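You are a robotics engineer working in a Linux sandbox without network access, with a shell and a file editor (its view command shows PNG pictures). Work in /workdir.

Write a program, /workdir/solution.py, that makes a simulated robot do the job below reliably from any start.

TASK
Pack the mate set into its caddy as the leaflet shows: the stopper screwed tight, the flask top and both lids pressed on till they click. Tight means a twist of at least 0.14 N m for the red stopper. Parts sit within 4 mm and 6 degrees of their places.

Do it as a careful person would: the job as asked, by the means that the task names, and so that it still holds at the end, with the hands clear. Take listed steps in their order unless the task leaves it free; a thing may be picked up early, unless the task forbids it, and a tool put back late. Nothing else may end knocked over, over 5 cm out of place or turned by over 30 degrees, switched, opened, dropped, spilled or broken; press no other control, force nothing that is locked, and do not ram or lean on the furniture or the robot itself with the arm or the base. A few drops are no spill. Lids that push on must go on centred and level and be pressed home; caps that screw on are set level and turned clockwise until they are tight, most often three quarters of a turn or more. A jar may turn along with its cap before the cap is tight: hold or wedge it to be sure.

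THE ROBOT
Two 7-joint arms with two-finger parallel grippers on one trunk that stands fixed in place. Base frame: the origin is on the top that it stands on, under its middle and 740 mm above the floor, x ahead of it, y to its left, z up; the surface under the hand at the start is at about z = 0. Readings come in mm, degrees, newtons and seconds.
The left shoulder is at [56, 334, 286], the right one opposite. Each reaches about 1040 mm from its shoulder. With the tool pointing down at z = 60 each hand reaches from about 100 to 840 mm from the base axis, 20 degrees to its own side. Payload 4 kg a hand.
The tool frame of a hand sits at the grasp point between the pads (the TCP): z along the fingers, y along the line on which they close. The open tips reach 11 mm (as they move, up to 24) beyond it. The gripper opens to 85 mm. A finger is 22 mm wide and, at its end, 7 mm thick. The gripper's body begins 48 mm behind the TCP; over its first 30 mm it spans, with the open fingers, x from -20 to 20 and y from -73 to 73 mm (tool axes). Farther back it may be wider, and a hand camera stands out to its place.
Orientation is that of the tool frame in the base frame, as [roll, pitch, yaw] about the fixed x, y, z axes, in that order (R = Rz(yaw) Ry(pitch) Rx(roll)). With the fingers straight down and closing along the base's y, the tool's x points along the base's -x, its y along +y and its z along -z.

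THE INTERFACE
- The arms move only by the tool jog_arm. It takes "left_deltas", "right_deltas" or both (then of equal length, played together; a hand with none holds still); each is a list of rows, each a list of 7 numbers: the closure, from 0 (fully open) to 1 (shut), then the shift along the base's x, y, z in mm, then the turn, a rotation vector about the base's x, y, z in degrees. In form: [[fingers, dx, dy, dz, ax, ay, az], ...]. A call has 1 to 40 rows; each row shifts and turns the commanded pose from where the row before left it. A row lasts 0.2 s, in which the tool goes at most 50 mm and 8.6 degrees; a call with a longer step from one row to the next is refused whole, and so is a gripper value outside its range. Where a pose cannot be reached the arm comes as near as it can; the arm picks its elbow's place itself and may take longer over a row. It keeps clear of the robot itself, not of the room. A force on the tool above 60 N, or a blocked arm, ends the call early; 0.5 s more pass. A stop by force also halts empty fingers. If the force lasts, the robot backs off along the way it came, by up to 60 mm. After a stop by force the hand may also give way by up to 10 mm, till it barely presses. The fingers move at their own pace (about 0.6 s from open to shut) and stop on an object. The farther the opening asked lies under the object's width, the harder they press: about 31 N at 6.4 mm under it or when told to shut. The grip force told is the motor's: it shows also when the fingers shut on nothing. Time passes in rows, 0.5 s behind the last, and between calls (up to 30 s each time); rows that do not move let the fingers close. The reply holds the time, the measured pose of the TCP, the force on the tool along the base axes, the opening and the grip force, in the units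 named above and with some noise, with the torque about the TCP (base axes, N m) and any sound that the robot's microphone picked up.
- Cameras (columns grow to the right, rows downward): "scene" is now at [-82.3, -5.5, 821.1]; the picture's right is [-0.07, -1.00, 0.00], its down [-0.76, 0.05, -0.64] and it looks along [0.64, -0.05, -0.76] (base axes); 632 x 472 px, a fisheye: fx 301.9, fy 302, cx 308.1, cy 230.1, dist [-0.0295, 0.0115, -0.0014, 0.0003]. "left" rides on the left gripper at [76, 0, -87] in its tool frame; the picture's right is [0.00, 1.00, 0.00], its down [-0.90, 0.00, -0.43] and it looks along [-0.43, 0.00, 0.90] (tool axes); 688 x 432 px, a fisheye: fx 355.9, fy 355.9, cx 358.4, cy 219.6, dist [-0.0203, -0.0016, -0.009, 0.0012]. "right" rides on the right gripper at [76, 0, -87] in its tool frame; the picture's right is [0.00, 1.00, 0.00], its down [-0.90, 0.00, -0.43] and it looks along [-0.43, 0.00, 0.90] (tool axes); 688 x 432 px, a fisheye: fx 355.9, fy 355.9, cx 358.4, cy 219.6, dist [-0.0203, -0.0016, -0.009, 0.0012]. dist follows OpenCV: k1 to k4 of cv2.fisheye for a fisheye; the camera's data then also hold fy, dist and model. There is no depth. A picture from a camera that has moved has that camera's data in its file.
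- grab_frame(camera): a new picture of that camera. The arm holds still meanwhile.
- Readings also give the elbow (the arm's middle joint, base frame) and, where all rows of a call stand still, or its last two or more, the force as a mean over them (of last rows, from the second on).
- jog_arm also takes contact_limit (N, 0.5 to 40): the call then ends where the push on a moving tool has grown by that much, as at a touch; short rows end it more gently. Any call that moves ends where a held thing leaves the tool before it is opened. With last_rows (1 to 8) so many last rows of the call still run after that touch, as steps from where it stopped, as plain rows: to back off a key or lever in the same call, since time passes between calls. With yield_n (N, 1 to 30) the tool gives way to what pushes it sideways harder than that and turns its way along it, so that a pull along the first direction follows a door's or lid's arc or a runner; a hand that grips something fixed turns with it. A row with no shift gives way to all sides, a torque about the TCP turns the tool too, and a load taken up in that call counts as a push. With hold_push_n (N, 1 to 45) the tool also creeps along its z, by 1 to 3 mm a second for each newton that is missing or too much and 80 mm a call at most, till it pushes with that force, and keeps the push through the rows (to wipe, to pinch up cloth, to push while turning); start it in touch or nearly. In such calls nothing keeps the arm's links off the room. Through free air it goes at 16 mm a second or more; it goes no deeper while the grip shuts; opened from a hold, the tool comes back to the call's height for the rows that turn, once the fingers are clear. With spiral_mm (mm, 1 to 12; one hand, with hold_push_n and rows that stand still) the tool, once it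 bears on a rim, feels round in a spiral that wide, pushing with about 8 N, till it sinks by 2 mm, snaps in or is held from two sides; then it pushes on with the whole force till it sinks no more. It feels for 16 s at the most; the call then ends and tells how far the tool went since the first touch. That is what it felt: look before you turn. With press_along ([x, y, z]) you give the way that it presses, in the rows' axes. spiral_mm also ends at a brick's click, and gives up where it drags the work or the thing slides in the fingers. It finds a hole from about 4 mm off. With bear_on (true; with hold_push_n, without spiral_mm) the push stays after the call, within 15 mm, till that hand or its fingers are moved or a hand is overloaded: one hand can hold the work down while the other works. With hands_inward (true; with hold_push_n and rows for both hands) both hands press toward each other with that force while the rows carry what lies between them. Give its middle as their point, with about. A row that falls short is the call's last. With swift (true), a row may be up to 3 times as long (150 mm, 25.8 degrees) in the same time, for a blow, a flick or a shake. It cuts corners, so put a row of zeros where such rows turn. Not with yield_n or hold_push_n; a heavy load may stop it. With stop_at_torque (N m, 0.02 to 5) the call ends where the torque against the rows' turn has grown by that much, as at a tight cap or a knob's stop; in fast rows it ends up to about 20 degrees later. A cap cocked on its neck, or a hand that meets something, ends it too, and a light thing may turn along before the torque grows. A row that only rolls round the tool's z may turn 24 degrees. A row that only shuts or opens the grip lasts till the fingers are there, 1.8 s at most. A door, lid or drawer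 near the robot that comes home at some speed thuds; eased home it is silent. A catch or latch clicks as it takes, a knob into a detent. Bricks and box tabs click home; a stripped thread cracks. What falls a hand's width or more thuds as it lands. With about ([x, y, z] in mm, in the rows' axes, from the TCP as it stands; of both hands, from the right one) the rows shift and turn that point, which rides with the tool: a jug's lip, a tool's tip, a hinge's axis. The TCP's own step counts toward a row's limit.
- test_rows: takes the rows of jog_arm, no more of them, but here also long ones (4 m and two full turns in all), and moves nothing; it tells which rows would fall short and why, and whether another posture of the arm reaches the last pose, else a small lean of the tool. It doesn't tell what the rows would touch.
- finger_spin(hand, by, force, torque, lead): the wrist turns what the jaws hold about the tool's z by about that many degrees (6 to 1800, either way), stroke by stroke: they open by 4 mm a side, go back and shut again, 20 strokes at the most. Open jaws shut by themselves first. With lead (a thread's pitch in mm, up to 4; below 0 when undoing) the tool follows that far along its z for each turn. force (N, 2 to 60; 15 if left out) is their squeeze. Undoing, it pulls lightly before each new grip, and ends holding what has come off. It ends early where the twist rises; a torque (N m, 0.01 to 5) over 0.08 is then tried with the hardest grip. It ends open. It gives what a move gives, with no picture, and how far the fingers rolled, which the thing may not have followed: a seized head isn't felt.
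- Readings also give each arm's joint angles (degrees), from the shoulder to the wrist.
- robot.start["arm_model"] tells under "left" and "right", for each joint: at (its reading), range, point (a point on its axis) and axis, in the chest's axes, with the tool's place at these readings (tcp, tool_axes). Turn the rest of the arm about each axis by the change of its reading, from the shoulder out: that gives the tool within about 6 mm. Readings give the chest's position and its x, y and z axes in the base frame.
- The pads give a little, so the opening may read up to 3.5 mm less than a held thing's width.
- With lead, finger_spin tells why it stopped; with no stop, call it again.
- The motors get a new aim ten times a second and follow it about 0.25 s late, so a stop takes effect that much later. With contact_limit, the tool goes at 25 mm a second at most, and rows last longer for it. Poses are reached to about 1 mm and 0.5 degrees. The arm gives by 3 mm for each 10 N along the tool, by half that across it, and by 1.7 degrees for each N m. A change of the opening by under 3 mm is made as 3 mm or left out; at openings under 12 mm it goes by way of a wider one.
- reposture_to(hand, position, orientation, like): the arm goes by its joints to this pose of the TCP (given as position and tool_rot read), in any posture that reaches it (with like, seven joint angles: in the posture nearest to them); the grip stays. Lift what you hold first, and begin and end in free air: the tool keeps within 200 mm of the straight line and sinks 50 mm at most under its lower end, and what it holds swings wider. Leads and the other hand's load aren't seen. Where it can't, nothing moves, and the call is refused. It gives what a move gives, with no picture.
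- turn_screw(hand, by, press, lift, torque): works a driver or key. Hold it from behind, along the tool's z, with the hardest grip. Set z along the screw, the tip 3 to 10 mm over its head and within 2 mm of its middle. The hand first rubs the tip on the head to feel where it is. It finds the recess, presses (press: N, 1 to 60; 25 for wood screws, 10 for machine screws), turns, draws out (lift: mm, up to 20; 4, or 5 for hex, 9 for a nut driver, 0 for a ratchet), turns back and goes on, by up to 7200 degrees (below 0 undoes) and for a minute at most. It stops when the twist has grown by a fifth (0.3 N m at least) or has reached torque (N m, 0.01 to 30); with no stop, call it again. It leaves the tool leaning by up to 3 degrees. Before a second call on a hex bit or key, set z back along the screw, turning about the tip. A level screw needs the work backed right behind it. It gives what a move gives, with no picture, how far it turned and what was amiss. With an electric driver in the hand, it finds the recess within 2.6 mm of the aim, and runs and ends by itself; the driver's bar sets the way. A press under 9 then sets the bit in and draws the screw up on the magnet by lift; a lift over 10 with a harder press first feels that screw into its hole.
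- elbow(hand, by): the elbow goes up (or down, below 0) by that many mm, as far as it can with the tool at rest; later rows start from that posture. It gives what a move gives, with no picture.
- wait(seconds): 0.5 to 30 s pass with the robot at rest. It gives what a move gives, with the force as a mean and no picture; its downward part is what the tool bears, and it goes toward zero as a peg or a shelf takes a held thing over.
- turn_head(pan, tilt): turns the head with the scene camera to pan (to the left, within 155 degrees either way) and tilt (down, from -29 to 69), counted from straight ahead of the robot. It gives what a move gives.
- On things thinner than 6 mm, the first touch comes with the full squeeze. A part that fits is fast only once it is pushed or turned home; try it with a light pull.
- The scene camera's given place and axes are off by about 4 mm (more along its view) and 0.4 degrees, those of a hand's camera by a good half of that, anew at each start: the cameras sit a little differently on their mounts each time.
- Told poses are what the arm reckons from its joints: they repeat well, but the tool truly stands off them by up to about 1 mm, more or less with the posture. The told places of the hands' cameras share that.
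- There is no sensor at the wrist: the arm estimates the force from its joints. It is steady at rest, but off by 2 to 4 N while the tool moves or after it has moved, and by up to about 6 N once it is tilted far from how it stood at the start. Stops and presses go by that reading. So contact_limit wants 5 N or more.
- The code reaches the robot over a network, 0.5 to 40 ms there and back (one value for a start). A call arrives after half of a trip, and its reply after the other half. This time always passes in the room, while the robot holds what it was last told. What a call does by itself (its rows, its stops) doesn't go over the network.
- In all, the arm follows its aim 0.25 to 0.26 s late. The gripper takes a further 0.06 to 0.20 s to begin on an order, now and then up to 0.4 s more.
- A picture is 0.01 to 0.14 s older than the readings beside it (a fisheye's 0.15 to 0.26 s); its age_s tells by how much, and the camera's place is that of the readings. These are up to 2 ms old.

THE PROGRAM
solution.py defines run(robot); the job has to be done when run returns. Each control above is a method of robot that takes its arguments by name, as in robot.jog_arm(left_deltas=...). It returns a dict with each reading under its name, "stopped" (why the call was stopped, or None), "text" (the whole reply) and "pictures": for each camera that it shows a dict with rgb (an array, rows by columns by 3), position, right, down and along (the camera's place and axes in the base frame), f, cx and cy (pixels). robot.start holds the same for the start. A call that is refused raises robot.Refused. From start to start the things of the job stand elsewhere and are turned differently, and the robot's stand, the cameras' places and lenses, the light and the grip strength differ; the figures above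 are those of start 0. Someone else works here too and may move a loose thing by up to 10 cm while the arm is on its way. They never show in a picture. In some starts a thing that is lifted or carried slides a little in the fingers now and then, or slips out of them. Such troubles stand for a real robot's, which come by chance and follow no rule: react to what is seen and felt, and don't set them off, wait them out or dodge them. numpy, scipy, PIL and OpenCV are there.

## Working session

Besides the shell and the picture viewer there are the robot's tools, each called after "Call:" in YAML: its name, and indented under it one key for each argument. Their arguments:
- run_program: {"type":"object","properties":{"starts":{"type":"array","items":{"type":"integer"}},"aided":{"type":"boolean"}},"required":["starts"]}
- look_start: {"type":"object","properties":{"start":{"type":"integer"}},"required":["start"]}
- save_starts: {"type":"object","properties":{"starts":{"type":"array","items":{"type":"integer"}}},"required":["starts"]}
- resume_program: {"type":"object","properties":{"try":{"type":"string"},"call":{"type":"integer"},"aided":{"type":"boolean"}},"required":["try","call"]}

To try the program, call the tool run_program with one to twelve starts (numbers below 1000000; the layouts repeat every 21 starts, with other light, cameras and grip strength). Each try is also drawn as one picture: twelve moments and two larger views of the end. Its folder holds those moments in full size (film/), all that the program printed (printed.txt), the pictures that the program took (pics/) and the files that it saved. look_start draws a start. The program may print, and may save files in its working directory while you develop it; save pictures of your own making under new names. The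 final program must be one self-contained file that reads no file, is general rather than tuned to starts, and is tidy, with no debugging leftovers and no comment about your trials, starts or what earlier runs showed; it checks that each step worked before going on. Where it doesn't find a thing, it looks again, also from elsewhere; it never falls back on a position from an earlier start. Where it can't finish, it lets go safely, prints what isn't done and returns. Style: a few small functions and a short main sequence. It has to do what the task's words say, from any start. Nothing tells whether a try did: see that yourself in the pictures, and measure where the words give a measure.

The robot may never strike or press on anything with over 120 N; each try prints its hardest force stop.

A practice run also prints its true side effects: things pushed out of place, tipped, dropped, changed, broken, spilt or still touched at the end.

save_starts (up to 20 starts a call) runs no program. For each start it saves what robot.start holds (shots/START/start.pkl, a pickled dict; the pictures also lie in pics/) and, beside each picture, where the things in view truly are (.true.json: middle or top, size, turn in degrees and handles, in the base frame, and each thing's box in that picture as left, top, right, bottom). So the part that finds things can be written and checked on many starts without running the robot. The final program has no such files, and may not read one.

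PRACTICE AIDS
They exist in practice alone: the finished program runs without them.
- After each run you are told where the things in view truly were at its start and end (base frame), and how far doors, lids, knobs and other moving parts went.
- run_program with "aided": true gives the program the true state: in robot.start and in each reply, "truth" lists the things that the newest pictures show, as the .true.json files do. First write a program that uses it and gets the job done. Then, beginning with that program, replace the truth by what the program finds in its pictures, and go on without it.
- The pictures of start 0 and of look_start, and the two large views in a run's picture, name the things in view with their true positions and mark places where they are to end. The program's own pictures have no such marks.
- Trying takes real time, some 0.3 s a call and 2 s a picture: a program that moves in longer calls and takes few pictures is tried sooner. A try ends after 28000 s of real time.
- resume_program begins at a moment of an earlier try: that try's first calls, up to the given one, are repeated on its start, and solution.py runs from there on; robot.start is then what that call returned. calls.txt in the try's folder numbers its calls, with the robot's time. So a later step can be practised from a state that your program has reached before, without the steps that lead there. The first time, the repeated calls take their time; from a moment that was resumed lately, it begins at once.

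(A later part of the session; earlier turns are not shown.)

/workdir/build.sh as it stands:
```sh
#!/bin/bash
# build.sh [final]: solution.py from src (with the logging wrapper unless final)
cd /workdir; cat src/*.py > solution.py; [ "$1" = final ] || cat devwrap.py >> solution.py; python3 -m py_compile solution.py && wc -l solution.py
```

```bash
cd /workdir && cat src/h_cell.py
```

```text
# ---------------------------------------------------------------- knowing where things are

PRESENT, LIKELY, FOUND, CONVINCING = 0.45, 0.33, 0.45, 0.22
LOOK_ALIKES = (("leaflet",), ("caddy",), ("stopper",), ("green lid",), ("flask",), ("green tin",), ("gourd",),
               ("white lid", "white tin", "flask top"), ("brush",), ("straw",))
Seat = namedtuple("Seat", "host place entry")
Sighting = namedtuple("Sighting", "score place middle")
Measure = namedtuple("Measure", "merit place correction")
FIT_INTO = {"stopper": ("flask", 161, 4), "flask top": ("flask", 141, 42),
            "green lid": ("green tin", 91, 9), "white lid": ("white tin", 76, 9)}


class Missing(Setback):
    """A thing isn't where it was thought to be, and has to be looked for."""

    def __init__(self, thing):
        super().__init__(f"the {thing.name} isn't where it was")
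        thing.lost, thing.missed = True, (*thing.missed, thing.middle)


class Cell:
    """The robot, and all that it knows about its table."""

    def __init__(self, robot):
        self.robot, self.reply, self.last = robot, robot.start, None
        self.arms = [Arm(self, "left"), Arm(self, "right")]
        self.caddy, self.leaflet, self.cloth = Caddy(), Leaflet(), Cloth()
        self.parts = {part.name: part for part in make_parts()}
        self.clutter, self.table, self.bare = [Solid(pose(), (2000, 2000, 270))], None, None
        self.tried, self.snapped, self.screwed = Counter(), False, 0.0

    def things(self, *without):
        without += tuple(arm.load for arm in self.arms)
        return [thing for thing in (self.cloth, self.leaflet, self.caddy, *self.parts.values())
                if thing.place is not None and not thing.lost and thing not in without]

    def solids(self, *without):
        return self.clutter + [solid for thing in self.things(*without) for solid in thing.solids()]

    def robot_balls(self):
        return np.vstack([np.linspace((0, 0, 40, 52), (-35, 0, 640, 40), 14)] + [arm.balls() for arm in self.arms])

    def region(self, around=UP, reach=np.inf):
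        """The cells of the floor plan that lie on the table, within the arms' reach and so near to a point."""
        reached = np.min([norm(FLOOR_PLAN - arm.shoulder) for arm in self.arms], 0) < 1100
        return (self.table.distance(FLOOR_PLAN) < 0) & reached & (norm((FLOOR_PLAN - around)[..., :2]) < reach)

    def settle(self, thing, place):
        """Takes a new place for a thing; what is packed goes along with the caddy."""
        for part in self.parts.values():
            if thing is self.caddy and part.packed:
                part.place = place @ np.linalg.inv(thing.place) @ part.place
        thing.place, thing.lost = place, False


def seat_of(cell, part):
    """What takes a part, the pose in which it comes to rest there, and how far above that it goes in."""
    if part.name in Caddy.POCKETS:
        return Seat(cell.caddy, cell.caddy.place @ pose((*Caddy.POCKETS[part.name][:2], 12)), 34)
    host, height, entry = FIT_INTO[part.name]
    return Seat(cell.parts[host], cell.parts[host].place @ pose(UP * height), entry)


def measure_caddy(cell, views, host=None, hiding=()):
    """Measures the caddy, which is about where it was, and a part in it, as far as they show."""
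    caddy, solids = cell.caddy, cell.solids(cell.caddy) + list(hiding)
    showing = [view for view in views if view.sees(apply(caddy.place, caddy.outline(None)[0]), solids).mean() > 0.12]
    if showing:
        place, share, _ = fit(caddy, caddy.place, showing, (3, 3, 1.5, 0.1, 0.1, 1.5), solids)
        if share < PRESENT:
            raise Missing(caddy)
        cell.settle(caddy, place)
    if isinstance(host, Part):
        give = (1, 1, 0.7, 0.7, 0.7, 0) if showing else (2.5, 2.5, 1, 0.5, 0.5, 0)
        place, share, _ = fit(host, host.place, views, give, cell.solids(host) + list(hiding))
        host.place = place if share > PRESENT else host.place


def in_seat(cell, part):
    offset = np.linalg.inv(seat_of(cell, part).place) @ part.place
    return angle(offset[:3, 2], UP) < 5.5 and norm(offset[:2] @ (0, 0, part.height / 2, 1)) < 3.5 and offset[2, 3] < 4


def sits(cell, part, views):
    """Whether the views show a part in its seat; if so, it counts as packed."""
    part.packed = False
    if norm((part.place - seat_of(cell, part).place)[:2, 3]) > 25:
        return False
    measure_caddy(cell, views)
    leans = [np.eye(4), *turn(2, np.arange(0, 360 * part.thin, 60)) @ turn(1, 3)]
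    fits = [fit(part, seat_of(cell, part).place @ lean, views, (1.5, 1.5, 2, 3, 3, 0), cell.solids(part)) for lean in leans]
    place, share, _ = max(fits, key=lambda found: found[1])
    for view in views:
        view.mask([])
    if share > PRESENT and evidence(part, place[None], views)[0] > LIKELY:
        part.place = place
        part.packed = in_seat(cell, part)
    return part.packed


def spots_over(region):
    return FLOOR_PLAN[::6, ::6][region[::6, ::6]] + UP * 30


def sweep(cell, spots, depth, views):
    """Adds views from above till each of the spots has been in sight about so many times."""
    kernel = np.exp(-(norm(spots[:, None] - spots) / 220) ** 2)
    kernel /= kernel.sum(1).max(initial=1)
    hope = np.ones(len(spots))

    def need():
        sights = np.zeros(len(spots))
        for view in views:
            view.mask([thing for thing in [cell.leaflet] if thing.place is not None])
            sights += view.look_up(0, view.project(spots))[1] * np.minimum(1, 500 / norm(view.local(spots))) ** 2
        return np.minimum(shortfall(sights, depth), 1) * hope

    def cost(cameras):
        x, y, z = np.moveaxis(apply(np.linalg.inv(cameras), spots), -1, 0)
        covered = ((np.abs(x) < 1.1 * z) & (np.abs(y + 0.22 * z) < 0.38 * z) & (z < 600)) @ wanted
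        repeats = sum(shortfall(norm((cameras - view.place)[:, :3, 3]), 150) for view in views)
        return repeats / 75 - 3 * covered / (covered.max() + 1e-6)

    for arm in sorted((arm for arm in cell.arms if not arm.load), key=lambda arm: arm is not cell.last):
        own = norm(spots - arm.shoulder) < (np.inf if arm.other.load else norm(spots - arm.other.shoulder) + 60)
        for _ in range(8):
            wanted = need()
            worth = own * (kernel @ wanted)
            if not (worth > 0.22).any():
                break
            best = np.argmax(np.where(worth > 0.22, worth - norm(spots - arm.at[:3, 3]) / 1200, -9))
            hope *= 1 - 0.5 * kernel[best] / kernel[best].max()
            arm.other.park()
            with suppress(Setback):
                views.append(arm.look_at(spots[best], 310, cost))


def sightings(thing, views, region, known):
    """Where a thing may be, with doubts about places in which it was missed."""
    places, scores = search(thing, views, region, known)
    middles = apply(places, [UP * thing.height / 2])
    scores *= 0.75 ** (norm(middles - np.reshape(thing.missed, (-1, 3))) < 35).sum(1)
    return [Sighting(*sighting) for sighting in zip(scores, places, middles[:, 0])]


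def locate(cell, things, region, views):
    """Places things so that look-alikes score best together; gives the least score, and all likely spots."""
    def merit(choice):
        clashes = sum(norm(a.middle - b.middle) < 45 for a, b in combinations(choice, 2))
        return sum(sighting.score for sighting in choice) - clashes

    least, spots = 1.0, []
    for names in LOOK_ALIKES:
        group = [thing for thing in things if thing.name in names]
        known = [thing for thing in cell.things(*things) if not (thing.packed and cell.caddy in things)]
        found = [sightings(thing, views, region, known) for thing in group]
        for thing, best, rivals in zip(group, max(product(*found), key=merit), found):
            cell.settle(thing, best.place)
            spots += [rival.middle for rival in rivals if rival.score > best.score - 0.12 and isinstance(thing, Part)]
            least, things = min(least, best.score), [other for other in things if other is not thing]
    return least, spots


def find(cell, things, region, views):
    """Locates things, and once more after further looks at where they may be; gives the least score."""
    least, spots = locate(cell, things, region, views)
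    count = len(views)
    for spot in sorted(spots, key=lambda spot: spot[1] * np.sign(cell.last.shoulder[1]), reverse=True):
        sweep(cell, spot[None], 2.6, views)
    return locate(cell, things, region, views)[0] if len(views) > count else least


def find_stand(cell):
    """A box round the block in which the straw and the brush stand."""
    straw, brush = (cell.parts[name].place[:3, 3] * (1, 1, 0) for name in ("straw", "brush"))
    heading = np.degrees(np.arctan2(*(straw - brush)[1::-1]))
    return [Solid(pose((straw + brush) / 2) @ turn(2, heading), (52, 14, 38))] if norm(straw - brush) < 80 else []


def look_from_head(cell):
    cell.robot.turn_head(pan=0, tilt=58)
    cell.robot.wait(seconds=0.5)
    picture = cell.robot.grab_frame(camera="scene")["pictures"]["scene"]
    axes = np.c_[picture["right"], picture["down"], picture["along"]]
    view = View(picture, pose(picture["position"], axes), cell.robot_balls())
    view.gains = Balance().gains(view, FLOOR_PLAN[norm(FLOOR_PLAN - (330, 0, 0)) < 330][::9])
    return view


def survey(cell):
    """Finds the table, and on it the cloth, the leaflet, the caddy and every part."""
    for arm in cell.arms:
        arm.slide(shifted(arm.at, UP * shortfall(arm.at[2, 3], 325)), 30)
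    for arm in cell.arms:
        arm.park()
    views = [look_from_head(cell)]
    cell.table = find_table(views[0])
    region = cell.region()
    sweep(cell, spots_over(region), 1.3, views)
    locate(cell, [cell.leaflet], region, views)
    sweep(cell, spots_over(region & (cell.leaflet.solids()[1].distance(FLOOR_PLAN) > 0)), 2.0, views)
    cell.cloth = find_cloth(cell.table.distance(FLOOR_PLAN) < 0, views)
    find(cell, [cell.leaflet, cell.caddy, *cell.parts.values()], region, views)
    for view in views:
        view.mask(cell.things())
    bare = paint_plan("table", region, 0, views) > 0.4
    cell.clutter, cell.bare = find_stand(cell), cv2.distanceTransform(np.uint8(bare), cv2.DIST_L2, 3) * PITCH


def identify(cell, thing, views, mount_give=0.0):
    """Measures a thing in close views, at its last place or near it; gives the camera's correction."""
    def measured(guess):
        place, share, correction = fit(thing, guess, views, give, cell.solids(thing), mount_give=mount_give)
        return Measure(share * score(thing, place[None], views, tops)[0], place, correction)

    others, give = cell.things(thing), np.array([5, 5, 0.7, 0.1, 0.1, 3])
    tops, guesses = relief(others), [*search(thing, views, cell.region(thing.middle, 140), others)[0][:3], thing.place]
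    if isinstance(thing, Part):
        flip, give = pose(UP * thing.height) @ turn(1, 180), np.array([5, 5, 5, 10, 10, 10])
        guesses += [guess @ flip for guess in (guesses[0], thing.place) if 60 < angle(guess[:3, 2], UP) < 120]
    best = max(map(measured, guesses), key=lambda measure: measure.merit)
    for stir in np.random.default_rng(0).normal(0, 2.5, (6, 6)) * (give > 2):
        pivot = pose(apply(best.place, [UP * thing.height / 2])[0])
        other = measured(pivot @ nudge(stir) @ np.linalg.inv(pivot) @ best.place)
        best = other if other.merit > 1.04 * best.merit else best
    if best.merit < CONVINCING:
        raise Missing(thing)
    cell.settle(thing, best.place)
    return best.correction


def find_again(cell, thing):
    """Looks for a lost thing near its last place; if it isn't there, for all loose things all over the table."""
    views, near = [], cell.region(thing.middle, 260)
    for arm in cell.arms:
        if not arm.load:
            arm.fingers(OPEN)
    sweep(cell, spots_over(near), 2.0, views)
    if find(cell, [thing], near, views) < FOUND:
        thing.lost = True
        sweep(cell, spots_over(cell.region()), 2.0, views)
        loose = [other for other in cell.things() if isinstance(other, Part) and not other.packed]
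        find(cell, [thing, *loose], cell.region(), views)
    cell.clutter = cell.clutter or find_stand(cell)


def look_round(arm, thing, count):
    """Close views of a thing, from different sides and with the hand turned different ways."""
    distance, views = 150 if thing is arm.cell.caddy else 70 + thing.height / 2, []

    def from_elsewhere(cameras):
        apart = [angle(cameras[:, :3, 3] - thing.middle, view.place[:3, 3] - thing.middle) for view in views]
        turned = [angle(cameras[:, :3, 0], view.place[:3, 0]) for view in views]
        return shortfall(np.min(apart, 0), 40) / 6 + (count > 2) * shortfall(np.min(turned, 0), 80) / 20 if views else 0

    arm.other.park()
    arm.fingers(OPEN)
    for _ in range(count):
        views.append(arm.look_at(thing.middle, distance, from_elsewhere, thing))
    return views


def inspect(arm, part):
    """Measures a part from two sides, and gives the views."""
    for _ in range(2):
        target, views = part.middle, look_round(arm, part, 2)
        if sits(arm.cell, part, views):
            break
        identify(arm.cell, part, views)
        part.packed = in_seat(arm.cell, part)
        if norm(part.middle - target) < 45:
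            break
    return views


def calibrate(arm):
    """Learns how the hand's camera truly sits, from views of the caddy."""
    views = look_round(arm, arm.cell.caddy, 3)
    arm.mount = arm.mount @ identify(arm.cell, arm.cell.caddy, views, mount_give=(2, 2, 2, 0.3, 0.3, 0.3))
```

```bash
cd /workdir && cat src/i_plan.py
```

```text
# ---------------------------------------------------------------- choosing grasps

SPINS, BACKING, DETOURS = turn(2, np.arange(0, 360, 15)), np.array([[0], [25], [50], [75]]), (3.5, 5, 7)
Grasp = namedtuple("Grasp", "cost tool width kind play", defaults=[18])


def spare_seats(cell, part):
    """Places on the bare table, near the caddy, in which a part may be set down: standing, or else lying."""
    spots, solids = FLOOR_PLAN[cell.bare > 25 + part.height / 3], cell.solids(part) + POLE
    spots = spots[clearance(spots[:, None] + UP * 30, part.height / 4, solids, -100) > 50]
    ease = np.minimum(*(np.abs(norm(spots - arm.shoulder) - 580) for arm in cell.arms)) + norm(spots - cell.caddy.middle) / 2
    standing, lying = [], []
    while len(standing) < 6 and np.isfinite(ease).any():
        spot = spots[ease.argmin()]
        ease[norm(spots - spot) < 130] = np.inf
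        standing.append(pose(spot))
        for arm in cell.arms:
            place = upright(spot + UP * part.radius, (arm.shoulder - spot) * (1, 1, 0))
            if clearance(apply(place, [UP * 120]) + UP * 40, 0, solids, -100) > 50:
                lying.append(place @ pose(-UP * part.height / 2))
    return [Seat(None, place, 0) for place in standing[:4 * (not part.thin)]], [Seat(None, place, 0) for place in lying[:8]]


def foot_in_sight(part, tool, width):
    """The share of a held part's foot ring that the hand's camera sees."""
    camera, hand, ring = tool @ CAMERA, hand_balls(width), circle(part.profile[0, 0], 5)[0]
    local = apply(np.linalg.inv(camera), ring)
    seen = part.shows(ring, camera[:3, 3]) & (np.abs(local[:, 1]) < 0.62 * local[:, 2])
    return np.mean(seen & unblocked(local, np.c_[apply(np.linalg.inv(CAMERA), hand[:, :3]), hand[:, 3]]))


def holds(part, bands, depths, leans):
    """Ways to shut the fingers across a part between pairs of heights, in its own frame."""
    for low, high in bands:
        width = 2 * part.radius_at((low + high) / 2 + 1)
        tip, hand = tip_reach(width), hand_balls(width + 2)
        heights = np.linspace(low + 5, high - 3, 3 + int((high - low) / 18))
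        height, depth, lean, roll = grid(heights, depths, leans, (0, 180))
        tools = pose(np.outer(height, UP)) @ approach(0, lean, roll, tip - depth)
        line = apply(np.linalg.inv(tools), np.outer(np.linspace(low, high, 90), UP))
        on_pads = (np.abs(line[..., 0]) < 10.5) & (np.abs(line[..., 2] - tip + 19) < 18.5)
        contact = on_pads.mean(1) * (high - low)
        deepest = np.where(on_pads, tip - line[..., 2], 0).max(1)
        gaps = part.gap(apply(tools, hand[:, :3])) - hand[:, 3]
        cost = 14 / (contact + 1) + shortfall(deepest, 12) / 5 + shortfall(gaps[:, hand[:, 2] < -45].min(1), 8) / 4
        usable = (contact > 6) & (deepest > width / 7) & (gaps.min(1) > 0.4) & ((lean > 0) | (roll == 0))
        for k in np.flatnonzero(usable):
            yield Grasp(cost[k], tools[k], width, (part.name, lean[k], roll[k])), height[k], lean[k]


def grasps(part, leans=(0, 12, 25, 37, 50, 62, 75, 88, 105, 125)):
    """Ways to hold a part so that it can be carried and seated, the best first."""
    heaviness = np.sin(np.radians(max(angle(part.place[:3, 2], UP), 10))) * part.radius / 500
    found = [grasp._replace(cost=grasp.cost + lean / 35 + abs(height - part.height / 2) * heaviness
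                            + 4 * shortfall(foot_in_sight(part, grasp.tool, grasp.width), 0.3))
             for grasp, height, lean in holds(part, part.bands, (-3, 0.5) * part.thin + (4, 10, 17), leans)]
    return sorted(found, key=lambda grasp: grasp.cost)


def nips(part):
    """Ways to take a part only to drag it: by any straight stretch of it, or end to end."""
    stretches = [(a[1], b[1]) for a, b in zip(part.profile, part.profile[1:]) if abs(b[0] - a[0]) < 1 and b[1] - a[1] > 9]
    found = [grasp for grasp, _, _ in holds(part, stretches, (3, 7, 11), (50, 70, 90, 110, 130))]
    for roll in (90, 270) if part.height < OPEN - 20 else ():
        tool = approach(0, 90, roll, tip_reach(part.height) + part.profile[[0, -1], 0].min() - 16)
        found.append(Grasp(1.0, shifted(tool, UP * part.height / 2), part.height, (part.name, 90, roll)))
    found = [grasp._replace(tool=turn(2, spin) @ grasp.tool, play=12) for grasp in found for spin in (0, 5, 10)]
    return sorted(found, key=lambda grasp: grasp.cost)


def room_cost(room):
    return np.where(room > 1, shortfall(room, 12) / 3, np.inf)


def backed(tools, distance):
    return tools @ pose(-UP * distance)


def raised(tools, heights):
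    return shifted(tools[:, None], np.outer(heights, UP))


def pick_paths(arm, part, grasp, solids):
    """Paths (before, at and over the part) for each way round it, and their costs."""
    tools = part.place @ SPINS @ grasp.tool
    table = np.clip(part.lowest(part.place), 0, BOARD) - 2 * part.thin
    opened = arm.hand_room(backed(tools[:, None], BACKING), hand_balls(grasp.width + grasp.play), solids, table)
    shut = arm.hand_room(raised(tools, (0, 25, 50)), hand_balls(grasp.width), solids, table)
    paths = np.stack([backed(tools, 75), tools, shifted(tools, UP * 50)], 1)
    return paths, room_cost(np.minimum(opened.min(1), shut.min(1)))


def put_paths(arm, part, grip, width, seat, solids):
    """Paths (over the seat, at it and away from it) for each way round it, and their costs."""
    tools = seat.place @ SPINS @ np.linalg.inv(grip)
    heights = seat.entry + np.arange(50, 250, 20)
    load = part.balls(np.eye(4))
    clear = clearance(apply(shifted(seat.place, np.outer(heights, UP)), load[:, :3]), load[:, 3], solids) > 45
    over = heights[clear.argmax()]
    shut = arm.hand_room(raised(tools, np.linspace(0, over, 6)), hand_balls(width), solids, -2 * part.thin)
    opened = arm.hand_room(backed(tools[:, None], BACKING), hand_balls(width + 12), solids, -2 * part.thin)
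    paths = np.stack([shifted(tools, UP * over), tools, backed(tools, 75)], 1)
    return paths, room_cost(np.minimum(opened.min(1), shut.min(1)))


def least_cost(arm, paths, costs, solids):
    usable = np.isfinite(costs)
    return (costs[usable] + arm.postures(paths[usable], solids)[1]).min() if usable.any() else np.inf


def best_move(cell, part, seats, arms, ready, least):
    """The arm, grasp and seat by which a part is moved most easily, and the cost; None unless it is under least.

    Without seats, the part is only to be nipped and dragged.
    """
    best, solids = None, cell.solids(part) + POLE
    for grasp, arm in product(nips(part) if seats is None else grasps(part), arms):
        around = solids + arm.other.solids(np.r_[REST, 0])
        cost = grasp.cost + 1.2 * cell.tried[arm, grasp.kind] + 0.8 * cell.tried[arm, part] + 1.8 * (ready is arm.other)
        cost += least_cost(arm, *pick_paths(arm, part, grasp, around), around) if cost + 1.2 < least else np.inf
        for seat in (seats or [None] * (seats is None)) if cost + 0.6 < least else ():
            putting = seat and put_paths(arm, part, np.linalg.inv(grasp.tool), grasp.width, seat, around)
            total = cost + (least_cost(arm, *putting, around) if seat else 0)
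            best, least = ((arm, grasp, seat), total) if total < least else (best, least)
    return best, least


def unease(cell, part, spots):
    """How awkward a part is to get at in each of the spots: for want of room, or for being too near or too far."""
    room = clearance(spots[:, None], 60, cell.solids(part) + POLE, -200)
    reaches = np.array([norm((spots - arm.shoulder)[:, :2]) for arm in cell.arms])
    return shortfall(room, 60) + shortfall(reaches.min(0), 300) + shortfall(560, reaches.min(0))


def plan_move(cell, part, arms, ready=None):
    """The best move to a part's seat or, where that is awkward, to a place from which it will be easier."""
    best, least = best_move(cell, part, [seat_of(cell, part)], arms, ready, 25)
    detours = np.add(DETOURS, cell.tried["detour", part] * np.array([0.5, 0.5, 1.5]))
    detours[2] += shortfall(unease(cell, part, part.middle[None])[0], 250) / 25
    for seats, detour in zip((*spare_seats(cell, part), None), detours) if least > 7.5 else ():
        other, cost = best_move(cell, part, seats, arms, ready, least - detour)
        best, least = (other, cost + detour) if other else (best, least)
    return best


def plan_drag(arm, part, grip):
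    """The tool's pose to which a nipped part is best dragged."""
    heading, length = grid(range(0, 360, 15), (0, 40, 70, 100))
    pulls, solids = turn(2, heading)[:, :3, 0] * length[:, None], arm.obstacles(part)
    tools, ends = shifted(arm.at, pulls[:, None] * np.linspace(0, 1, 6)[:, None]), part.middle + pulls
    joints = arm.solve(tools, arm.joints[2])
    room = arm.hand_room(tools, np.r_[hand_balls(arm.read("width") + 12), part.balls(grip)], solids, -100)
    room = np.minimum(room, arm.limb_room(np.nan_to_num(joints), solids))
    usable = (room.min(1) > min(5, room[0, 0] - 1)) & (arm.slack(joints).min(1) > 2)
    usable &= arm.cell.table.distance(ends * (1, 1, 0)) < 0
    costs = unease(arm.cell, part, ends) + 3 * shortfall(room[:, -1], 20) - length / 10
    return tools[np.where(usable, costs, np.inf).argmin(), -1]
```

```bash
cd /workdir && cat src/j_steps.py; cat devwrap.py
```

```text
# ---------------------------------------------------------------- the steps

TRIES, PRESS = 8, 49.0
ORDER = ("flask", "stopper", "flask top", "white tin", "green tin", "green lid", "white lid", "gourd", "straw", "brush")


def pinched(part, grip, width):
    """Whether a part in this grip has a stretch between the pads that is as wide as the opening."""
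    heights = np.linspace(0, part.height, 200)
    x, _, z = apply(grip, np.outer(heights, UP)).T
    between = (np.abs(x) < 11) & (np.abs(z - tip_reach(width) + 20) < 18)
    return 2 * part.radius_at(heights[between]).max(initial=0) > width - 2.5


def measure_grip(arm, view, grasped):
    """Finds the load between the fingers, as it was grasped unless it has clearly slid; gives the share met."""
    def measured(start, give):
        place, share, _ = fit(part, view.tool @ start, [view], give, arm.cell.solids(), view.tool)
        return np.linalg.inv(view.tool) @ place, share

    part = arm.load
    arm.grip, met = measured(grasped, (1.5, 0.4, 1, 0.4, 2, 0))
    best = met + 0.02
    for slid in np.arange(0, min(27, 0.6 * part.height), 5.2):
        grip, share = measured(pose(-slid * view.tool[2, :3]) @ grasped, (2, 0.5, 3, 0.5, 3, 0))
        merit = share - 0.005 * norm((grip - grasped)[:3] @ (0, 0, part.height / 2, 1))
        if merit > best and pinched(part, grip, arm.read("width")):
            arm.grip, met, best = grip, share, merit
    return met


def reach_for(arm, part, grasp, views, keep_off=()):
    """Shuts the fingers on a part, after a last look at it."""
    cell = arm.cell
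    arm.fingers(min(OPEN, grasp.width + grasp.play))
    paths, costs = pick_paths(arm, part, grasp, arm.obstacles(part) + list(keep_off))
    tool = np.linalg.inv(part.place) @ paths[arm.go(paths, costs, keep_off), 1]
    views = [*views, arm.look()]
    if part.packed:
        measure_caddy(cell, views)
    give = (1, 1, 0.7, 0.7, 0.7, 0) if part.packed else (3, 3, 3, 5, 5, 5)
    place, share, _ = fit(part, part.place, views, give, cell.solids(part))
    if share < PRESENT:
        raise Setback(f"the {part.name} isn't where it was")
    cell.settle(part, place)
    arm.slide(backed(place @ tool, 50))
    arm.slide(place @ tool, 8, contact_limit=12)
    if norm((arm.at - place @ tool)[:3, 3]) > 5:
        raise Setback(f"the hand met something on its way to the {part.name}")
    arm.fingers(0)
    if abs(arm.read("width") - grasp.width) > 4:
        raise Setback(f"the fingers didn't close on the {part.name}")


def pick(arm, part, grasp, views):
    arm.cell.tried[arm, grasp.kind] += 1
    reach_for(arm, part, grasp, views)
    grip = np.linalg.inv(arm.at) @ part.place
    touch = np.linalg.inv(grasp.tool)[:3, 3] @ grip[:3, 2]
    squared = upright(grip[:3, 3] - touch * grip[:3, 2], grip[:3, 2] * (1, 0, 1)) @ pose(UP * touch)
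    squared[1, 3] = 0
    arm.load, arm.grip, arm.gripped, part.packed = part, squared, arm.read("width"), False
    arm.cell.snapped, arm.cell.screwed = False, 0.0
    arm.slide(shifted(arm.at, UP * 50), 12)
    measure_grip(arm, arm.look(), arm.grip)


def drag(arm, part, grasp, views):
    """Nips a part that lies where no sound grip can be had, and drags it to a better place."""
    arm.cell.tried[arm, grasp.kind] += 1
    reach_for(arm, part, grasp, views)
    grip = np.linalg.inv(arm.at) @ part.place
    arm.slide(shifted(arm.at, UP * 12), 6)
    arm.slide(plan_drag(arm, part, grip), 8, contact_limit=10)
    arm.feel(-UP * (part.lowest(arm.at @ grip) - 1), 6)
    part.place = arm.at @ grip
    let_go(arm)


def over(arm, seat, gap):
    """The tool's pose, turned as little as may be, with which the load hangs so far over a seat."""
    tools = shifted(seat.place, UP * (seat.entry + gap)) @ turn(2, np.arange(0, 360, 0.5)) @ np.linalg.inv(arm.grip)
    return tools[np.argmax((tools[:, :3, :3] * arm.at[:3, :3]).sum((1, 2)))]


def line_up(arm):
    """Brings the load just over its seat, looking at both on the way down."""
    cell, part, views, grasped = arm.cell, arm.load, [], arm.grip
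    for gap in (35, 8):
        arm.slide(over(arm, seat_of(cell, part), gap), 15)
        views.append(arm.look())
        if measure_grip(arm, views[-1], grasped) < PRESENT:
            raise Setback(f"the {part.name} has shifted in the fingers")
        measure_caddy(cell, views, seat_of(cell, part).host, part.solids(views[-1].tool @ arm.grip))
    arm.slide(over(arm, seat_of(cell, part), 3), 15)


def lower(arm, seat):
    """Lets the load down into its seat, feeling round for the way in if it lands on the rim; True if it is in."""
    def short():
        return (arm.at @ arm.grip)[2, 3] - seat.place[2, 3]

    allowed = min(seat.entry - 1, 5 + 5 * (seat.host is arm.cell.caddy))
    arm.feel(-UP * (short() + 8))
    if short() > allowed:
        measure_grip(arm, arm.look(), arm.grip)
    if short() > allowed:
        arm.jog([np.zeros(6)] * 3, hold_push_n=10, spiral_mm=5, press_along=[0, 0, -1])
        arm.feel(-UP * (short() + 4))
    return short() <= allowed


def prop(arm):
    """Rests a seated load that can't stand by itself against one side of its hole, so that it won't topple farther."""
    arm.jog([(0, 0, 4, 0, 0, 0), np.r_[3.5 * unit(np.cross(arm.at[:3, 1], UP)), 0, 0, 0], np.zeros(6)])
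    arm.feel(-UP * 10)


def let_go(arm):
    part, arm.load = arm.load, None
    if part:
        part.place = arm.at @ arm.grip
    arm.fingers(min(OPEN, arm.read("width") + 12))
    arm.slide(backed(arm.at, 75), 15)


def carry(arm, seat):
    arm.other.park()
    arm.go(*put_paths(arm, arm.load, arm.grip, arm.gripped, seat, arm.obstacles()))


def set_aside(arm):
    """Sets the load down in the handiest spare place on the bare table."""
    part, solids = arm.load, arm.obstacles()
    options = [(detour + least_cost(arm, *put_paths(arm, part, arm.grip, arm.gripped, seat, solids), solids), seat)
               for seats, detour in zip(spare_seats(arm.cell, part), DETOURS) for seat in seats]
    if not options:
        raise Setback(f"there is no room to set the {part.name} down")
    seat = min(options, key=lambda option: option[0])[1]
    carry(arm, seat)
    measure_grip(arm, arm.look(), arm.grip)
    arm.slide(over(arm, seat, 20), 15)
    arm.feel(-UP * 35, 6)
    let_go(arm)


def insert(arm):
    """Puts the load into its own seat, and sees that it sits there."""
    cell, part = arm.cell, arm.load
    arm.chances -= 1
    carry(arm, seat_of(cell, part))
    line_up(arm)
    if not lower(arm, seat_of(cell, part)):
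        raise Setback(f"the {part.name} doesn't go in")
    if part.name == "brush":
        prop(arm)
    let_go(arm)
    if not sits(cell, part, [arm.look()]):
        raise Setback(f"the {part.name} doesn't seem to sit right")


def put(arm):
    """Puts the load into its seat while there is a chance of that, else aside."""
    if arm.chances:
        insert(arm)
    else:
        set_aside(arm)


def move(cell, part):
    """Takes a part a step nearer to its seat, with the arm that suits best."""
    choice, seen = plan_move(cell, part, cell.arms), {}
    arm = choice[0] if choice else min(cell.arms, key=lambda arm: norm(arm.shoulder - part.middle))
    while arm not in seen:
        cell.tried[arm, part] += 1
        seen[arm] = inspect(arm, part)
        if part.packed:
            return
        choice = plan_move(cell, part, [arm] if len(seen) > 1 else cell.arms, arm)
        if not choice:
            raise Setback(f"no grasp brings the {part.name} to its place")
        arm, grasp, seat = choice
    cell.tried["detour", part] += not (seat and seat.host)
    if seat:
        arm.chances = 3 if seat.host else 0
        pick(arm, part, grasp, seen[arm])
        put(arm)
    else:
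        drag(arm, part, grasp, seen[arm])


def top_paths(arm, part, width, depth, leans, solids):
    """Paths down on to a part's top, for finger tips that go so deep, and their costs."""
    heading, lean, roll = grid(range(0, 360, 30), leans, range(0, 360, 30))
    wanted = (lean > 0) | (heading == 0)
    tools = pose(apply(part.place, [UP * part.height])[0]) @ approach(heading, lean, roll, tip_reach(width) - depth)[wanted]
    paths = np.stack([shifted(tools, UP * 60), tools], 1)
    return paths, room_cost(arm.hand_room(paths, hand_balls(width), solids).min(1)) + lean[wanted] / 10


def press(cell, part):
    """Presses a cap home with the shut fingers, till it clicks."""
    def paths_for(arm):
        return top_paths(arm, part, 0, 0, (0, 10, 20), cell.solids(part, seat_of(cell, part).host) + POLE)

    arm = min(cell.arms, key=lambda arm: least_cost(arm, *paths_for(arm), cell.solids() + POLE) - 2 * (arm is cell.last))
    arm.other.park()
    arm.fingers(0)
    paths, costs = paths_for(arm)
    arm.slide(shifted(paths[arm.go(paths, costs), 1], UP * 8))
    free, push = arm.read("wrist_force")[2], 0.0
    arm.feel(-UP * 16)
    for _ in range(14):
        missing = (PRESS / 2 if cell.snapped else PRESS) - push
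        if missing < 0:
            break
        arm.jog([(0, 0, -min(4, (missing + 5) * 0.4), 0, 0, 0)] + [np.zeros(6)] * 3)
        push = arm.read("wrist_force")[2] - free
    arm.slide(shifted(arm.at, UP * 75))
    cell.tried["press", part] += push > PRESS
    if not cell.snapped and cell.tried["press", part] < 3:
        part.packed = False
        raise Setback(f"the {part.name} didn't click")


def plan_screwing(cell):
    """Which arm turns the stopper, the room that it takes, and the grasp by which the other holds the flask."""
    flask, stopper = cell.parts["flask"], cell.parts["stopper"]
    best, least = None, np.inf
    for turner in cell.arms:
        solids = cell.solids(flask, stopper) + POLE
        paths, costs = top_paths(turner, stopper, 44, 13, (0,), solids)
        joints, effort = turner.postures(paths, solids)
        way = np.argmin(costs + effort + np.abs(joints[:, 1, 6]) / 200)
        if not np.isfinite(effort[way]):
            continue
        busy = turner.solids(joints[way, 1]) + [rod(*apply(paths[way, 1], [(0, 0, -45), (0, 0, -180)]), 100)]
        for grasp in grasps(flask, (55, 65, 75, 88)):
            holding = pick_paths(turner.other, flask, grasp, solids + busy)
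            cost = effort[way] + least_cost(turner.other, *holding, solids + busy) + cell.tried[turner.other, grasp.kind]
            best, least = ((turner, busy, grasp), cost) if cost < least else (best, least)
    return best


def tighten(arm):
    """Turns the stopper till it is tight; backs it out again if it jams too soon."""
    cell = arm.cell
    arm.fingers(0)
    for _ in range(4):
        reply = arm.do("finger_spin", hand=arm.side, by=1300, force=25, torque=0.3, lead=4)
        cell.screwed += abs(reply["fingers rolled"])
        if "torque asked" in str(reply["stopped"]):
            if cell.screwed > 500:
                return True
            arm.do("finger_spin", hand=arm.side, by=-cell.screwed - 30, force=40, lead=-4)
            cell.screwed = 0.0
            break
    return False


def screw(cell):
    """Holds the flask with one hand and screws the stopper tight with the other."""
    flask, stopper = cell.parts["flask"], cell.parts["stopper"]
    choice = plan_screwing(cell)
    if not choice:
        raise Setback("the flask can't be held while the stopper is turned")
    turner, busy, grasp = choice
    cell.tried[turner.other, grasp.kind] += 1
    turner.park()
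    reach_for(turner.other, flask, grasp, [], busy)
    turner.fingers(60)
    paths, costs = top_paths(turner, stopper, 35, 13, (0,), turner.obstacles(stopper))
    tool, before = paths[turner.go(paths, costs), 1], stopper.middle
    stopper.place, share, _ = fit(stopper, stopper.place, [turner.look()], (3, 3, 0.7, 1, 1, 0), cell.solids(stopper))
    if share < PRESENT:
        stopper.packed = False
        raise Setback("the stopper isn't on the flask")
    turner.slide(shifted(tool, stopper.middle - before), 10, contact_limit=12)
    stopper.packed = tighten(turner)
    let_go(turner)
    turner.park()
    let_go(turner.other)
    if not stopper.packed:
        raise Setback("the stopper didn't get tight")
    stopper.place = flask.place @ pose(UP * 152)


def recover(cell):
    """Draws the hands back after a setback, and looks for what is lost."""
    for arm in cell.arms:
        if arm.load:
            arm.slide(shifted(arm.at, UP * min(50, shortfall(arm.load.lowest(arm.at @ arm.grip), 230))), 12)
        elif arm.room(arm.joints) < TRAVEL_MARGIN:
            let_go(arm)
    for thing in (cell.caddy, *cell.parts.values()):
        if thing.lost:
            find_again(cell, thing)


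def pack(cell, part):
    """Brings a part to its seat and makes it fast there."""
    for arm in cell.arms:
        if arm.load:
            put(arm)
    for _ in range(4):
        if not part.packed:
            move(cell, part)
    if not part.packed:
        raise Setback(f"the {part.name} gets no nearer to its place")
    if part.name == "stopper":
        screw(cell)
    elif part.name in FIT_INTO:
        press(cell, part)


def persist(cell, step, *arguments):
    """Does a step, afresh after each setback; False if it never works."""
    for _ in range(TRIES):
        try:
            step(*arguments)
            return True
        except (Setback, cell.robot.Refused) as setback:
            print("Setback:", setback)
            with suppress(Setback, cell.robot.Refused):
                recover(cell)
    return False


def retire(arm):
    """Lets go of any load where it can't fall, and takes the hand out of the way."""
    if arm.load and not persist(arm.cell, set_aside, arm) and arm.load:
        arm.feel(-UP * 150)
        arm.feel(-UP * 150)
        let_go(arm)
    arm.park()


def run(robot):
    cell, order = Cell(robot), list(ORDER)
    ready = persist(cell, survey, cell) and all(persist(cell, calibrate, arm) for arm in cell.arms)
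    while ready and order and persist(cell, pack, cell, cell.parts[order[0]]):
        order.pop(0)
    for arm in cell.arms:
        with suppress(Setback, robot.Refused):
            retire(arm)
    print("Not done: " + ", ".join(order) if order else "The mate set is packed.")


# ======== development wrapper (not part of the program)
import pickle, sys, time, traceback
np.set_printoptions(precision=1, suppress=True, linewidth=220)
_N={'flask':'blue flask','stopper':'red stopper','flask top':'flask top','green tin':'green yerba tin','white tin':'white sugar tin','green lid':'green tin lid','white lid':'white tin lid','gourd':'small gourd','straw':'metal straw','brush':'straw brush','caddy':'mate caddy','leaflet':'mate set leaflet'}
_S=dict(truth={},clock=0,calls=[],f=None,n=0,pics=0,cell=None,cpu=0.0)
def _log(*a):
    if _S['f']: print(f"{_S['n']:4d} {_S['clock']:6.1f}",*a,file=_S['f'],flush=True)
def _stack():
    f=sys._getframe(2); o=[]
    while f:
        if f.f_code.co_name not in('do','jog','call','persist','run','_run','wrapped','<module>','<genexpr>','<listcomp>','<lambda>'): o.append(f.f_code.co_name)
        if f.f_code.co_name=='_run': break
        f=f.f_back
    return '>'.join(o[::-1][-4:])
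class _Spy:
    def __init__(s,robot): s.robot,s.start,s.Refused=robot,robot.start,robot.Refused
    def __getattr__(s,name):
        def call(**kw):
            _S['n']+=1
            if _S['clock']>1900: raise RuntimeError('too long')
            try: r=getattr(s.robot,name)(**kw)
            except s.Refused as e:
                _S['calls'].append((name,kw,str(e))); _log(name,_stack(),'REFUSED',str(e)[:300]); raise
            keep={k:v for k,v in r.items() if k!='pictures'}
            keep['pictures']={k:dict(p,rgb=_S['pics']+i) for i,(k,p) in enumerate((r.get('pictures') or {}).items())}; _S['pics']+=len(keep['pictures'])
            _S['calls'].append((name,kw,keep)); _S['clock']=r.get('clock',_S['clock'])
            if r.get('pictures'): _S['truth'].update({t['name']:t for t in r.get('truth') or []})
            side=kw.get('hand') or ('left' if 'left_deltas' in kw else 'right' if 'right_deltas' in kw else None)
            t=f"{side[0]} p{np.array(r[side+'_position'])} F{np.array(r[side+'_wrist_force'])} w{r[side+'_width']}" if side else kw.get('camera','')
            if name=='reposture_to': t+=f" q{np.round(r[side+'_joint angles']).astype(int)}"
            _log(name[:6],_stack(),t,*(['STOP',str(r['stopped'])[:260]] if r.get('stopped') else []),*(['HEARD',r['heard']] if r.get('heard') else []))
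            if name=='finger_spin' or 'spiral_mm' in kw: _log('TEXT',r['text'][:200],'...',r['text'][-500:].replace('\n',' '))
            return r
        return call
def _vs(thing,place):
    t=_S['truth'].get(_N[thing.name]); m=apply(place,[UP*thing.height/2])[0]; s=f"{m} T{angle(place[:3,2],UP):.0f}"
    return s+(f" err{m-t['centre']} t{t['tilt']}" if t else '')
_O={}
def _wrap(name,tell):
    inner=_O[name]=globals()[name]
    def wrapped(*a,**k):
        t0=time.process_time(); r=inner(*a,**k); s=tell(r,*a,**k)
        if s: _log(f'  {name}',s,f'({time.process_time()-t0:.1f}s)')
        return r
    globals()[name]=wrapped
def _caller(): return sys._getframe(3).f_code.co_name
_wrap('fit',lambda r,th,p,v,*a,**k: None if _caller() in('identify','measure_grip','measured') else f"{th.name} v{len(v)} share {r[1]:.2f} {_vs(th,r[0])}"+(f" mount {r[2][:3,3]} {Rotation.from_matrix(r[2][:3,:3]).as_rotvec(degrees=True).round(2).tolist()}" if k.get('mount_give') else ''))
_wrap('search',lambda r,th,v,*a: f"{th.name} v{len(v)} {np.round(r[1],2).tolist()} {_vs(th,r[0][0])}")
_wrap('identify',lambda r,c,th,v,**k: f"{th.name} {_vs(th,th.place)} share {_O['fit'](th,th.place,v,(1,1,1,1,1,1),c.solids(th),**k)[1]:.2f} like {score(th,th.place[None],v,relief(c.things(th)))[0]:.2f}"+(f" mount {r[:3,3]} {Rotation.from_matrix(r[:3,:3]).as_rotvec(degrees=True).round(2).tolist()}" if k else ''))
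_wrap('sits',lambda r,c,th,v: f"{th.name} {r} like {evidence(th,th.place[None],v)[0]:.2f} off {(np.linalg.inv(seat_of(c,th).place)@th.place)[:3,3]}" if hasattr(v[0],'free') else None)
def _world(r,c):
    if 'logname' not in _S: pickle.dump(dict(bare=c.bare,table=c.table.place,clutter=[(s.place,s.half) for s in c.clutter+c.cloth.solids()],cloth=c.cloth.low,places={t.name:t.place for t in c.things()}),open('world.pkl','wb'))
    return ' '.join(f"clutter {s.place[:2,3]} {s.half}" for s in c.clutter+c.cloth.solids())+f" table {c.table.place[:2,3]}"
_wrap('survey',_world)
_wrap('measure_grip',lambda r,arm,v,g: f"{arm.load.name} share {r:.2f} grip {arm.grip[:3,3]} was {g[:3,3]} tilted {angle(arm.grip[:3,2],g[:3,2]):.1f} {_vs(arm.load,v.tool@arm.grip)}")
_wrap('plan_move',lambda r,c,p,*a: f"{p.name} "+(f"{r[0].side} {tuple(map(int,r[1].kind[1:]))} h{r[1].tool[2,3]:.0f} cost {r[1].cost:.1f} {'DRAW' if r[2] is None else 'SPARE '+str(r[2].place[:3,3]) if r[2].host is None else ''}" if r else 'NONE'))
_wrap('plan_screwing',lambda r,c: f"turner {r[0].side} {tuple(map(int,r[2].kind[1:]))} h{r[2].tool[2,3]:.0f}" if r else 'NONE')
def _setback(self,*a): Exception.__init__(self,*a); _log('SETBACK',*a)
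Setback.__init__=_setback
_run0=run
TRIES=5
def _run(robot):
    _S['f']=open(_S.get('logname','log.txt'),'w'); t0=time.time()
    import threading, os
    def bark():
        _log('WATCHDOG'); print('WATCHDOG',flush=True); pickle.dump((start,_S['calls']),open('calls.pkl','wb')); os._exit(3)
    dog=threading.Timer(6000,bark); dog.daemon=True; dog.start(); cv2.setNumThreads(1)
    try:
        import ctypes
            for n in ('openblas_set_num_threads','openblas_set_num_threads64_','scipy_openblas_set_num_threads64_'):
                with suppress(AttributeError): getattr(ctypes.CDLL(l),n)(1)
    except Exception: pass
    start={k:v for k,v in robot.start.items() if k!='pictures'}
    try: _run0(_Spy(robot))
    except Exception: _log(traceback.format_exc()); print(traceback.format_exc()[-700:])
    finally:
        if 'logname' not in _S: pickle.dump((start,_S['calls']),open('calls.pkl','wb'))
        print(f"clock {_S['clock']:.0f} real {time.time()-t0:.0f} cpu {time.process_time():.0f} calls {_S['n']} pics {_S['pics']} MB {__import__('resource').getrusage(0).ru_maxrss//1024}"); dog.cancel()
run=_run
```

```bash
cd /workdir && ./build.sh && cat t_lean.py ed.py lg.sh ev.sh ev2.sh keep.sh; ls runs keep; ls runs/027_start24; df -h . | tail -1
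```

```text
1848 solution.py
exec(open('bench.py').read())
for name in sorted(os.listdir('keep')):
    R=Run(name); o=[]
    for i,l in R.events(r' sits (straw|brush)'):
        part=re.search(r'sits (\w+)',l)[1]
        if 'insert' not in R.ctx.get(i,''): continue
        T=R.truth(i); cad=pose(np.array(T['caddy']['centre'])*(1,1,0))@turn(2,T['caddy']['yaw'])
        hole=min((apply(cad@turn(2,a),[(*Caddy.POCKETS[part][:2],0)])[0] for a in(0,180)),key=lambda h:norm((h-T[part]['centre'])[:2]))
        v=R.view(i); x=unit(v.tool[:3,0]*(1,1,0)); y=np.cross(UP,x); off=np.array(T[part]['centre'])-hole
        o.append(f"{part} off({off@x:.1f},{off@y:.1f}) |{norm(off[:2]):.1f}| z{off[2]:.1f} t{T[part]['tilt']} lean{angle(v.tool[:3,2],-UP):.0f} xz{v.tool[2,0]:.1f}")
    print(name[4:],' ; '.join(o))
print(T['straw'],T['caddy'])
def sub(f,a,b):
    f=f if '.' in f else __import__('glob').glob(f'/workdir/src/{f}_*.py')[0]
    s=open(f).read(); assert s.count(a)==1,(f,a,s.count(a)); open(f,'w').write(s.replace(a,b))
def redo(f,name,new):
    """replaces a whole function or method"""
    import re
    f=__import__('glob').glob(f'/workdir/src/{f}_*.py')[0]; L=open(f).read().split('\n')
    hit=[i for i,l in enumerate(L) if re.match(rf' *(def|class) {name}\b',l)]; assert len(hit)==1,(name,hit)
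    i=hit[0]; ind=len(L[i])-len(L[i].lstrip()); j=i+1
    while j<len(L) and (not L[j].strip() or len(L[j])-len(L[j].lstrip())>ind): j+=1
    while not L[j-1].strip(): j-=1
    if new.strip(): L[i:j]=new.strip('\n').split('\n')
    else: L[i:j+2-(ind>0)]=[]
    open(f,'w').write('\n'.join(L))
#!/bin/bash
# lg.sh RUN [from [to]] : compact log
awk -v a=${2:-0} -v b=${3:-99999} '$1>=a && $1<=b' runs/$1/log.txt | grep -v -E "^ *[0-9]+ +[0-9.]+ (wait|grab_f)" | sed -E 's/ +/ /g; s/\[ /[/g' | uniq -c | sed -E 's/^ +1 +//' | cut -c1-${W:-220}
#!/bin/bash
# ev.sh RUN [from [to]] : events only
./lg.sh "$@" | grep -v -E "^ *([0-9]+ +)?[0-9]+ [0-9.]+ (repost|jog_ar|turn_h)" | sed -E 's/np.int64//g; s/\([0-9.]+s\)//' | awk '/ search /{s=1} / identify |SETBACK|plan_/{s=0} !(s && / fit /)'
#!/bin/bash
# ev2.sh RUN a b : all lines but fit spam
./lg.sh "$@" | sed -E 's/np.int64//g; s/\([0-9.]+s\)//; s/STOP stopped in row ([0-9]+).*/STOP \1/' | awk '/ search /{print; s=1; next} / identify |SETBACK|plan_/{s=0} !(s && / fit /)'
#!/bin/bash
# keeps the pictures of a batch out of runs/ (they vanish there at a restart)
for d in runs/$1_start*; do n=$(basename $d); mkdir -p keep/$n; cp -l $d/pics/*.png keep/$n/ 2>/dev/null; done
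keep:
020_start0
020_start1
020_start13
020_start15
020_start2
020_start3
020_start4
020_start9
025_start10
025_start11
025_start12
025_start14
025_start16
025_start17
025_start18
025_start19
025_start5
025_start6
025_start7
025_start8
026_start10
026_start19
026_start21
026_start22
026_start23
026_start24
026_start25
026_start30
026_start31
026_start34
026_start36
026_start40
027_start19
027_start22
027_start24
027_start30
027_start31
027_start34
027_start36
027_start42
027_start44
027_start46
027_start51
027_start6

runs:
002_start0
003_start0
004_start0
005_start9
007_start4
008_start4
009_start4
010_start4
011_start4
012_start4
013_start4
014_start4
015_start4
016_start4
017_start1
017_start10
017_start2
017_start5
018_start0
018_start11
018_start12
018_start13
018_start14
018_start15
018_start3
018_start4
018_start6
018_start7
018_start8
018_start9
019_start13
019_start14
019_start4
020_start0
020_start1
020_start13
020_start15
020_start2
020_start3
020_start4
020_start9
021_start3
022_start3
023_start3
024_start3
025_start10
025_start11
025_start12
025_start14
025_start16
025_start17
025_start18
025_start19
025_start5
025_start6
025_start7
025_start8
026_start10
026_start19
026_start21
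026_start22
026_start23
026_start24
026_start25
026_start30
026_start31
026_start34
026_start36
026_start40
027_start19
027_start22
027_start24
027_start30
027_start31
027_start34
027_start36
027_start42
027_start44
027_start46
027_start51
027_start6
028_start31
sim
sim0
sim1
sim10
sim11
sim12
sim13
sim14
sim15
sim17
sim18
sim19
sim2
sim3
sim4
sim5
sim6
sim7
sim8
sim9
calls.pkl
calls.txt
film
film.png
log.txt
pics
printed.txt
solution.py
world.pkl
/dev/vda        252G  5.5G   76G   7% /
```

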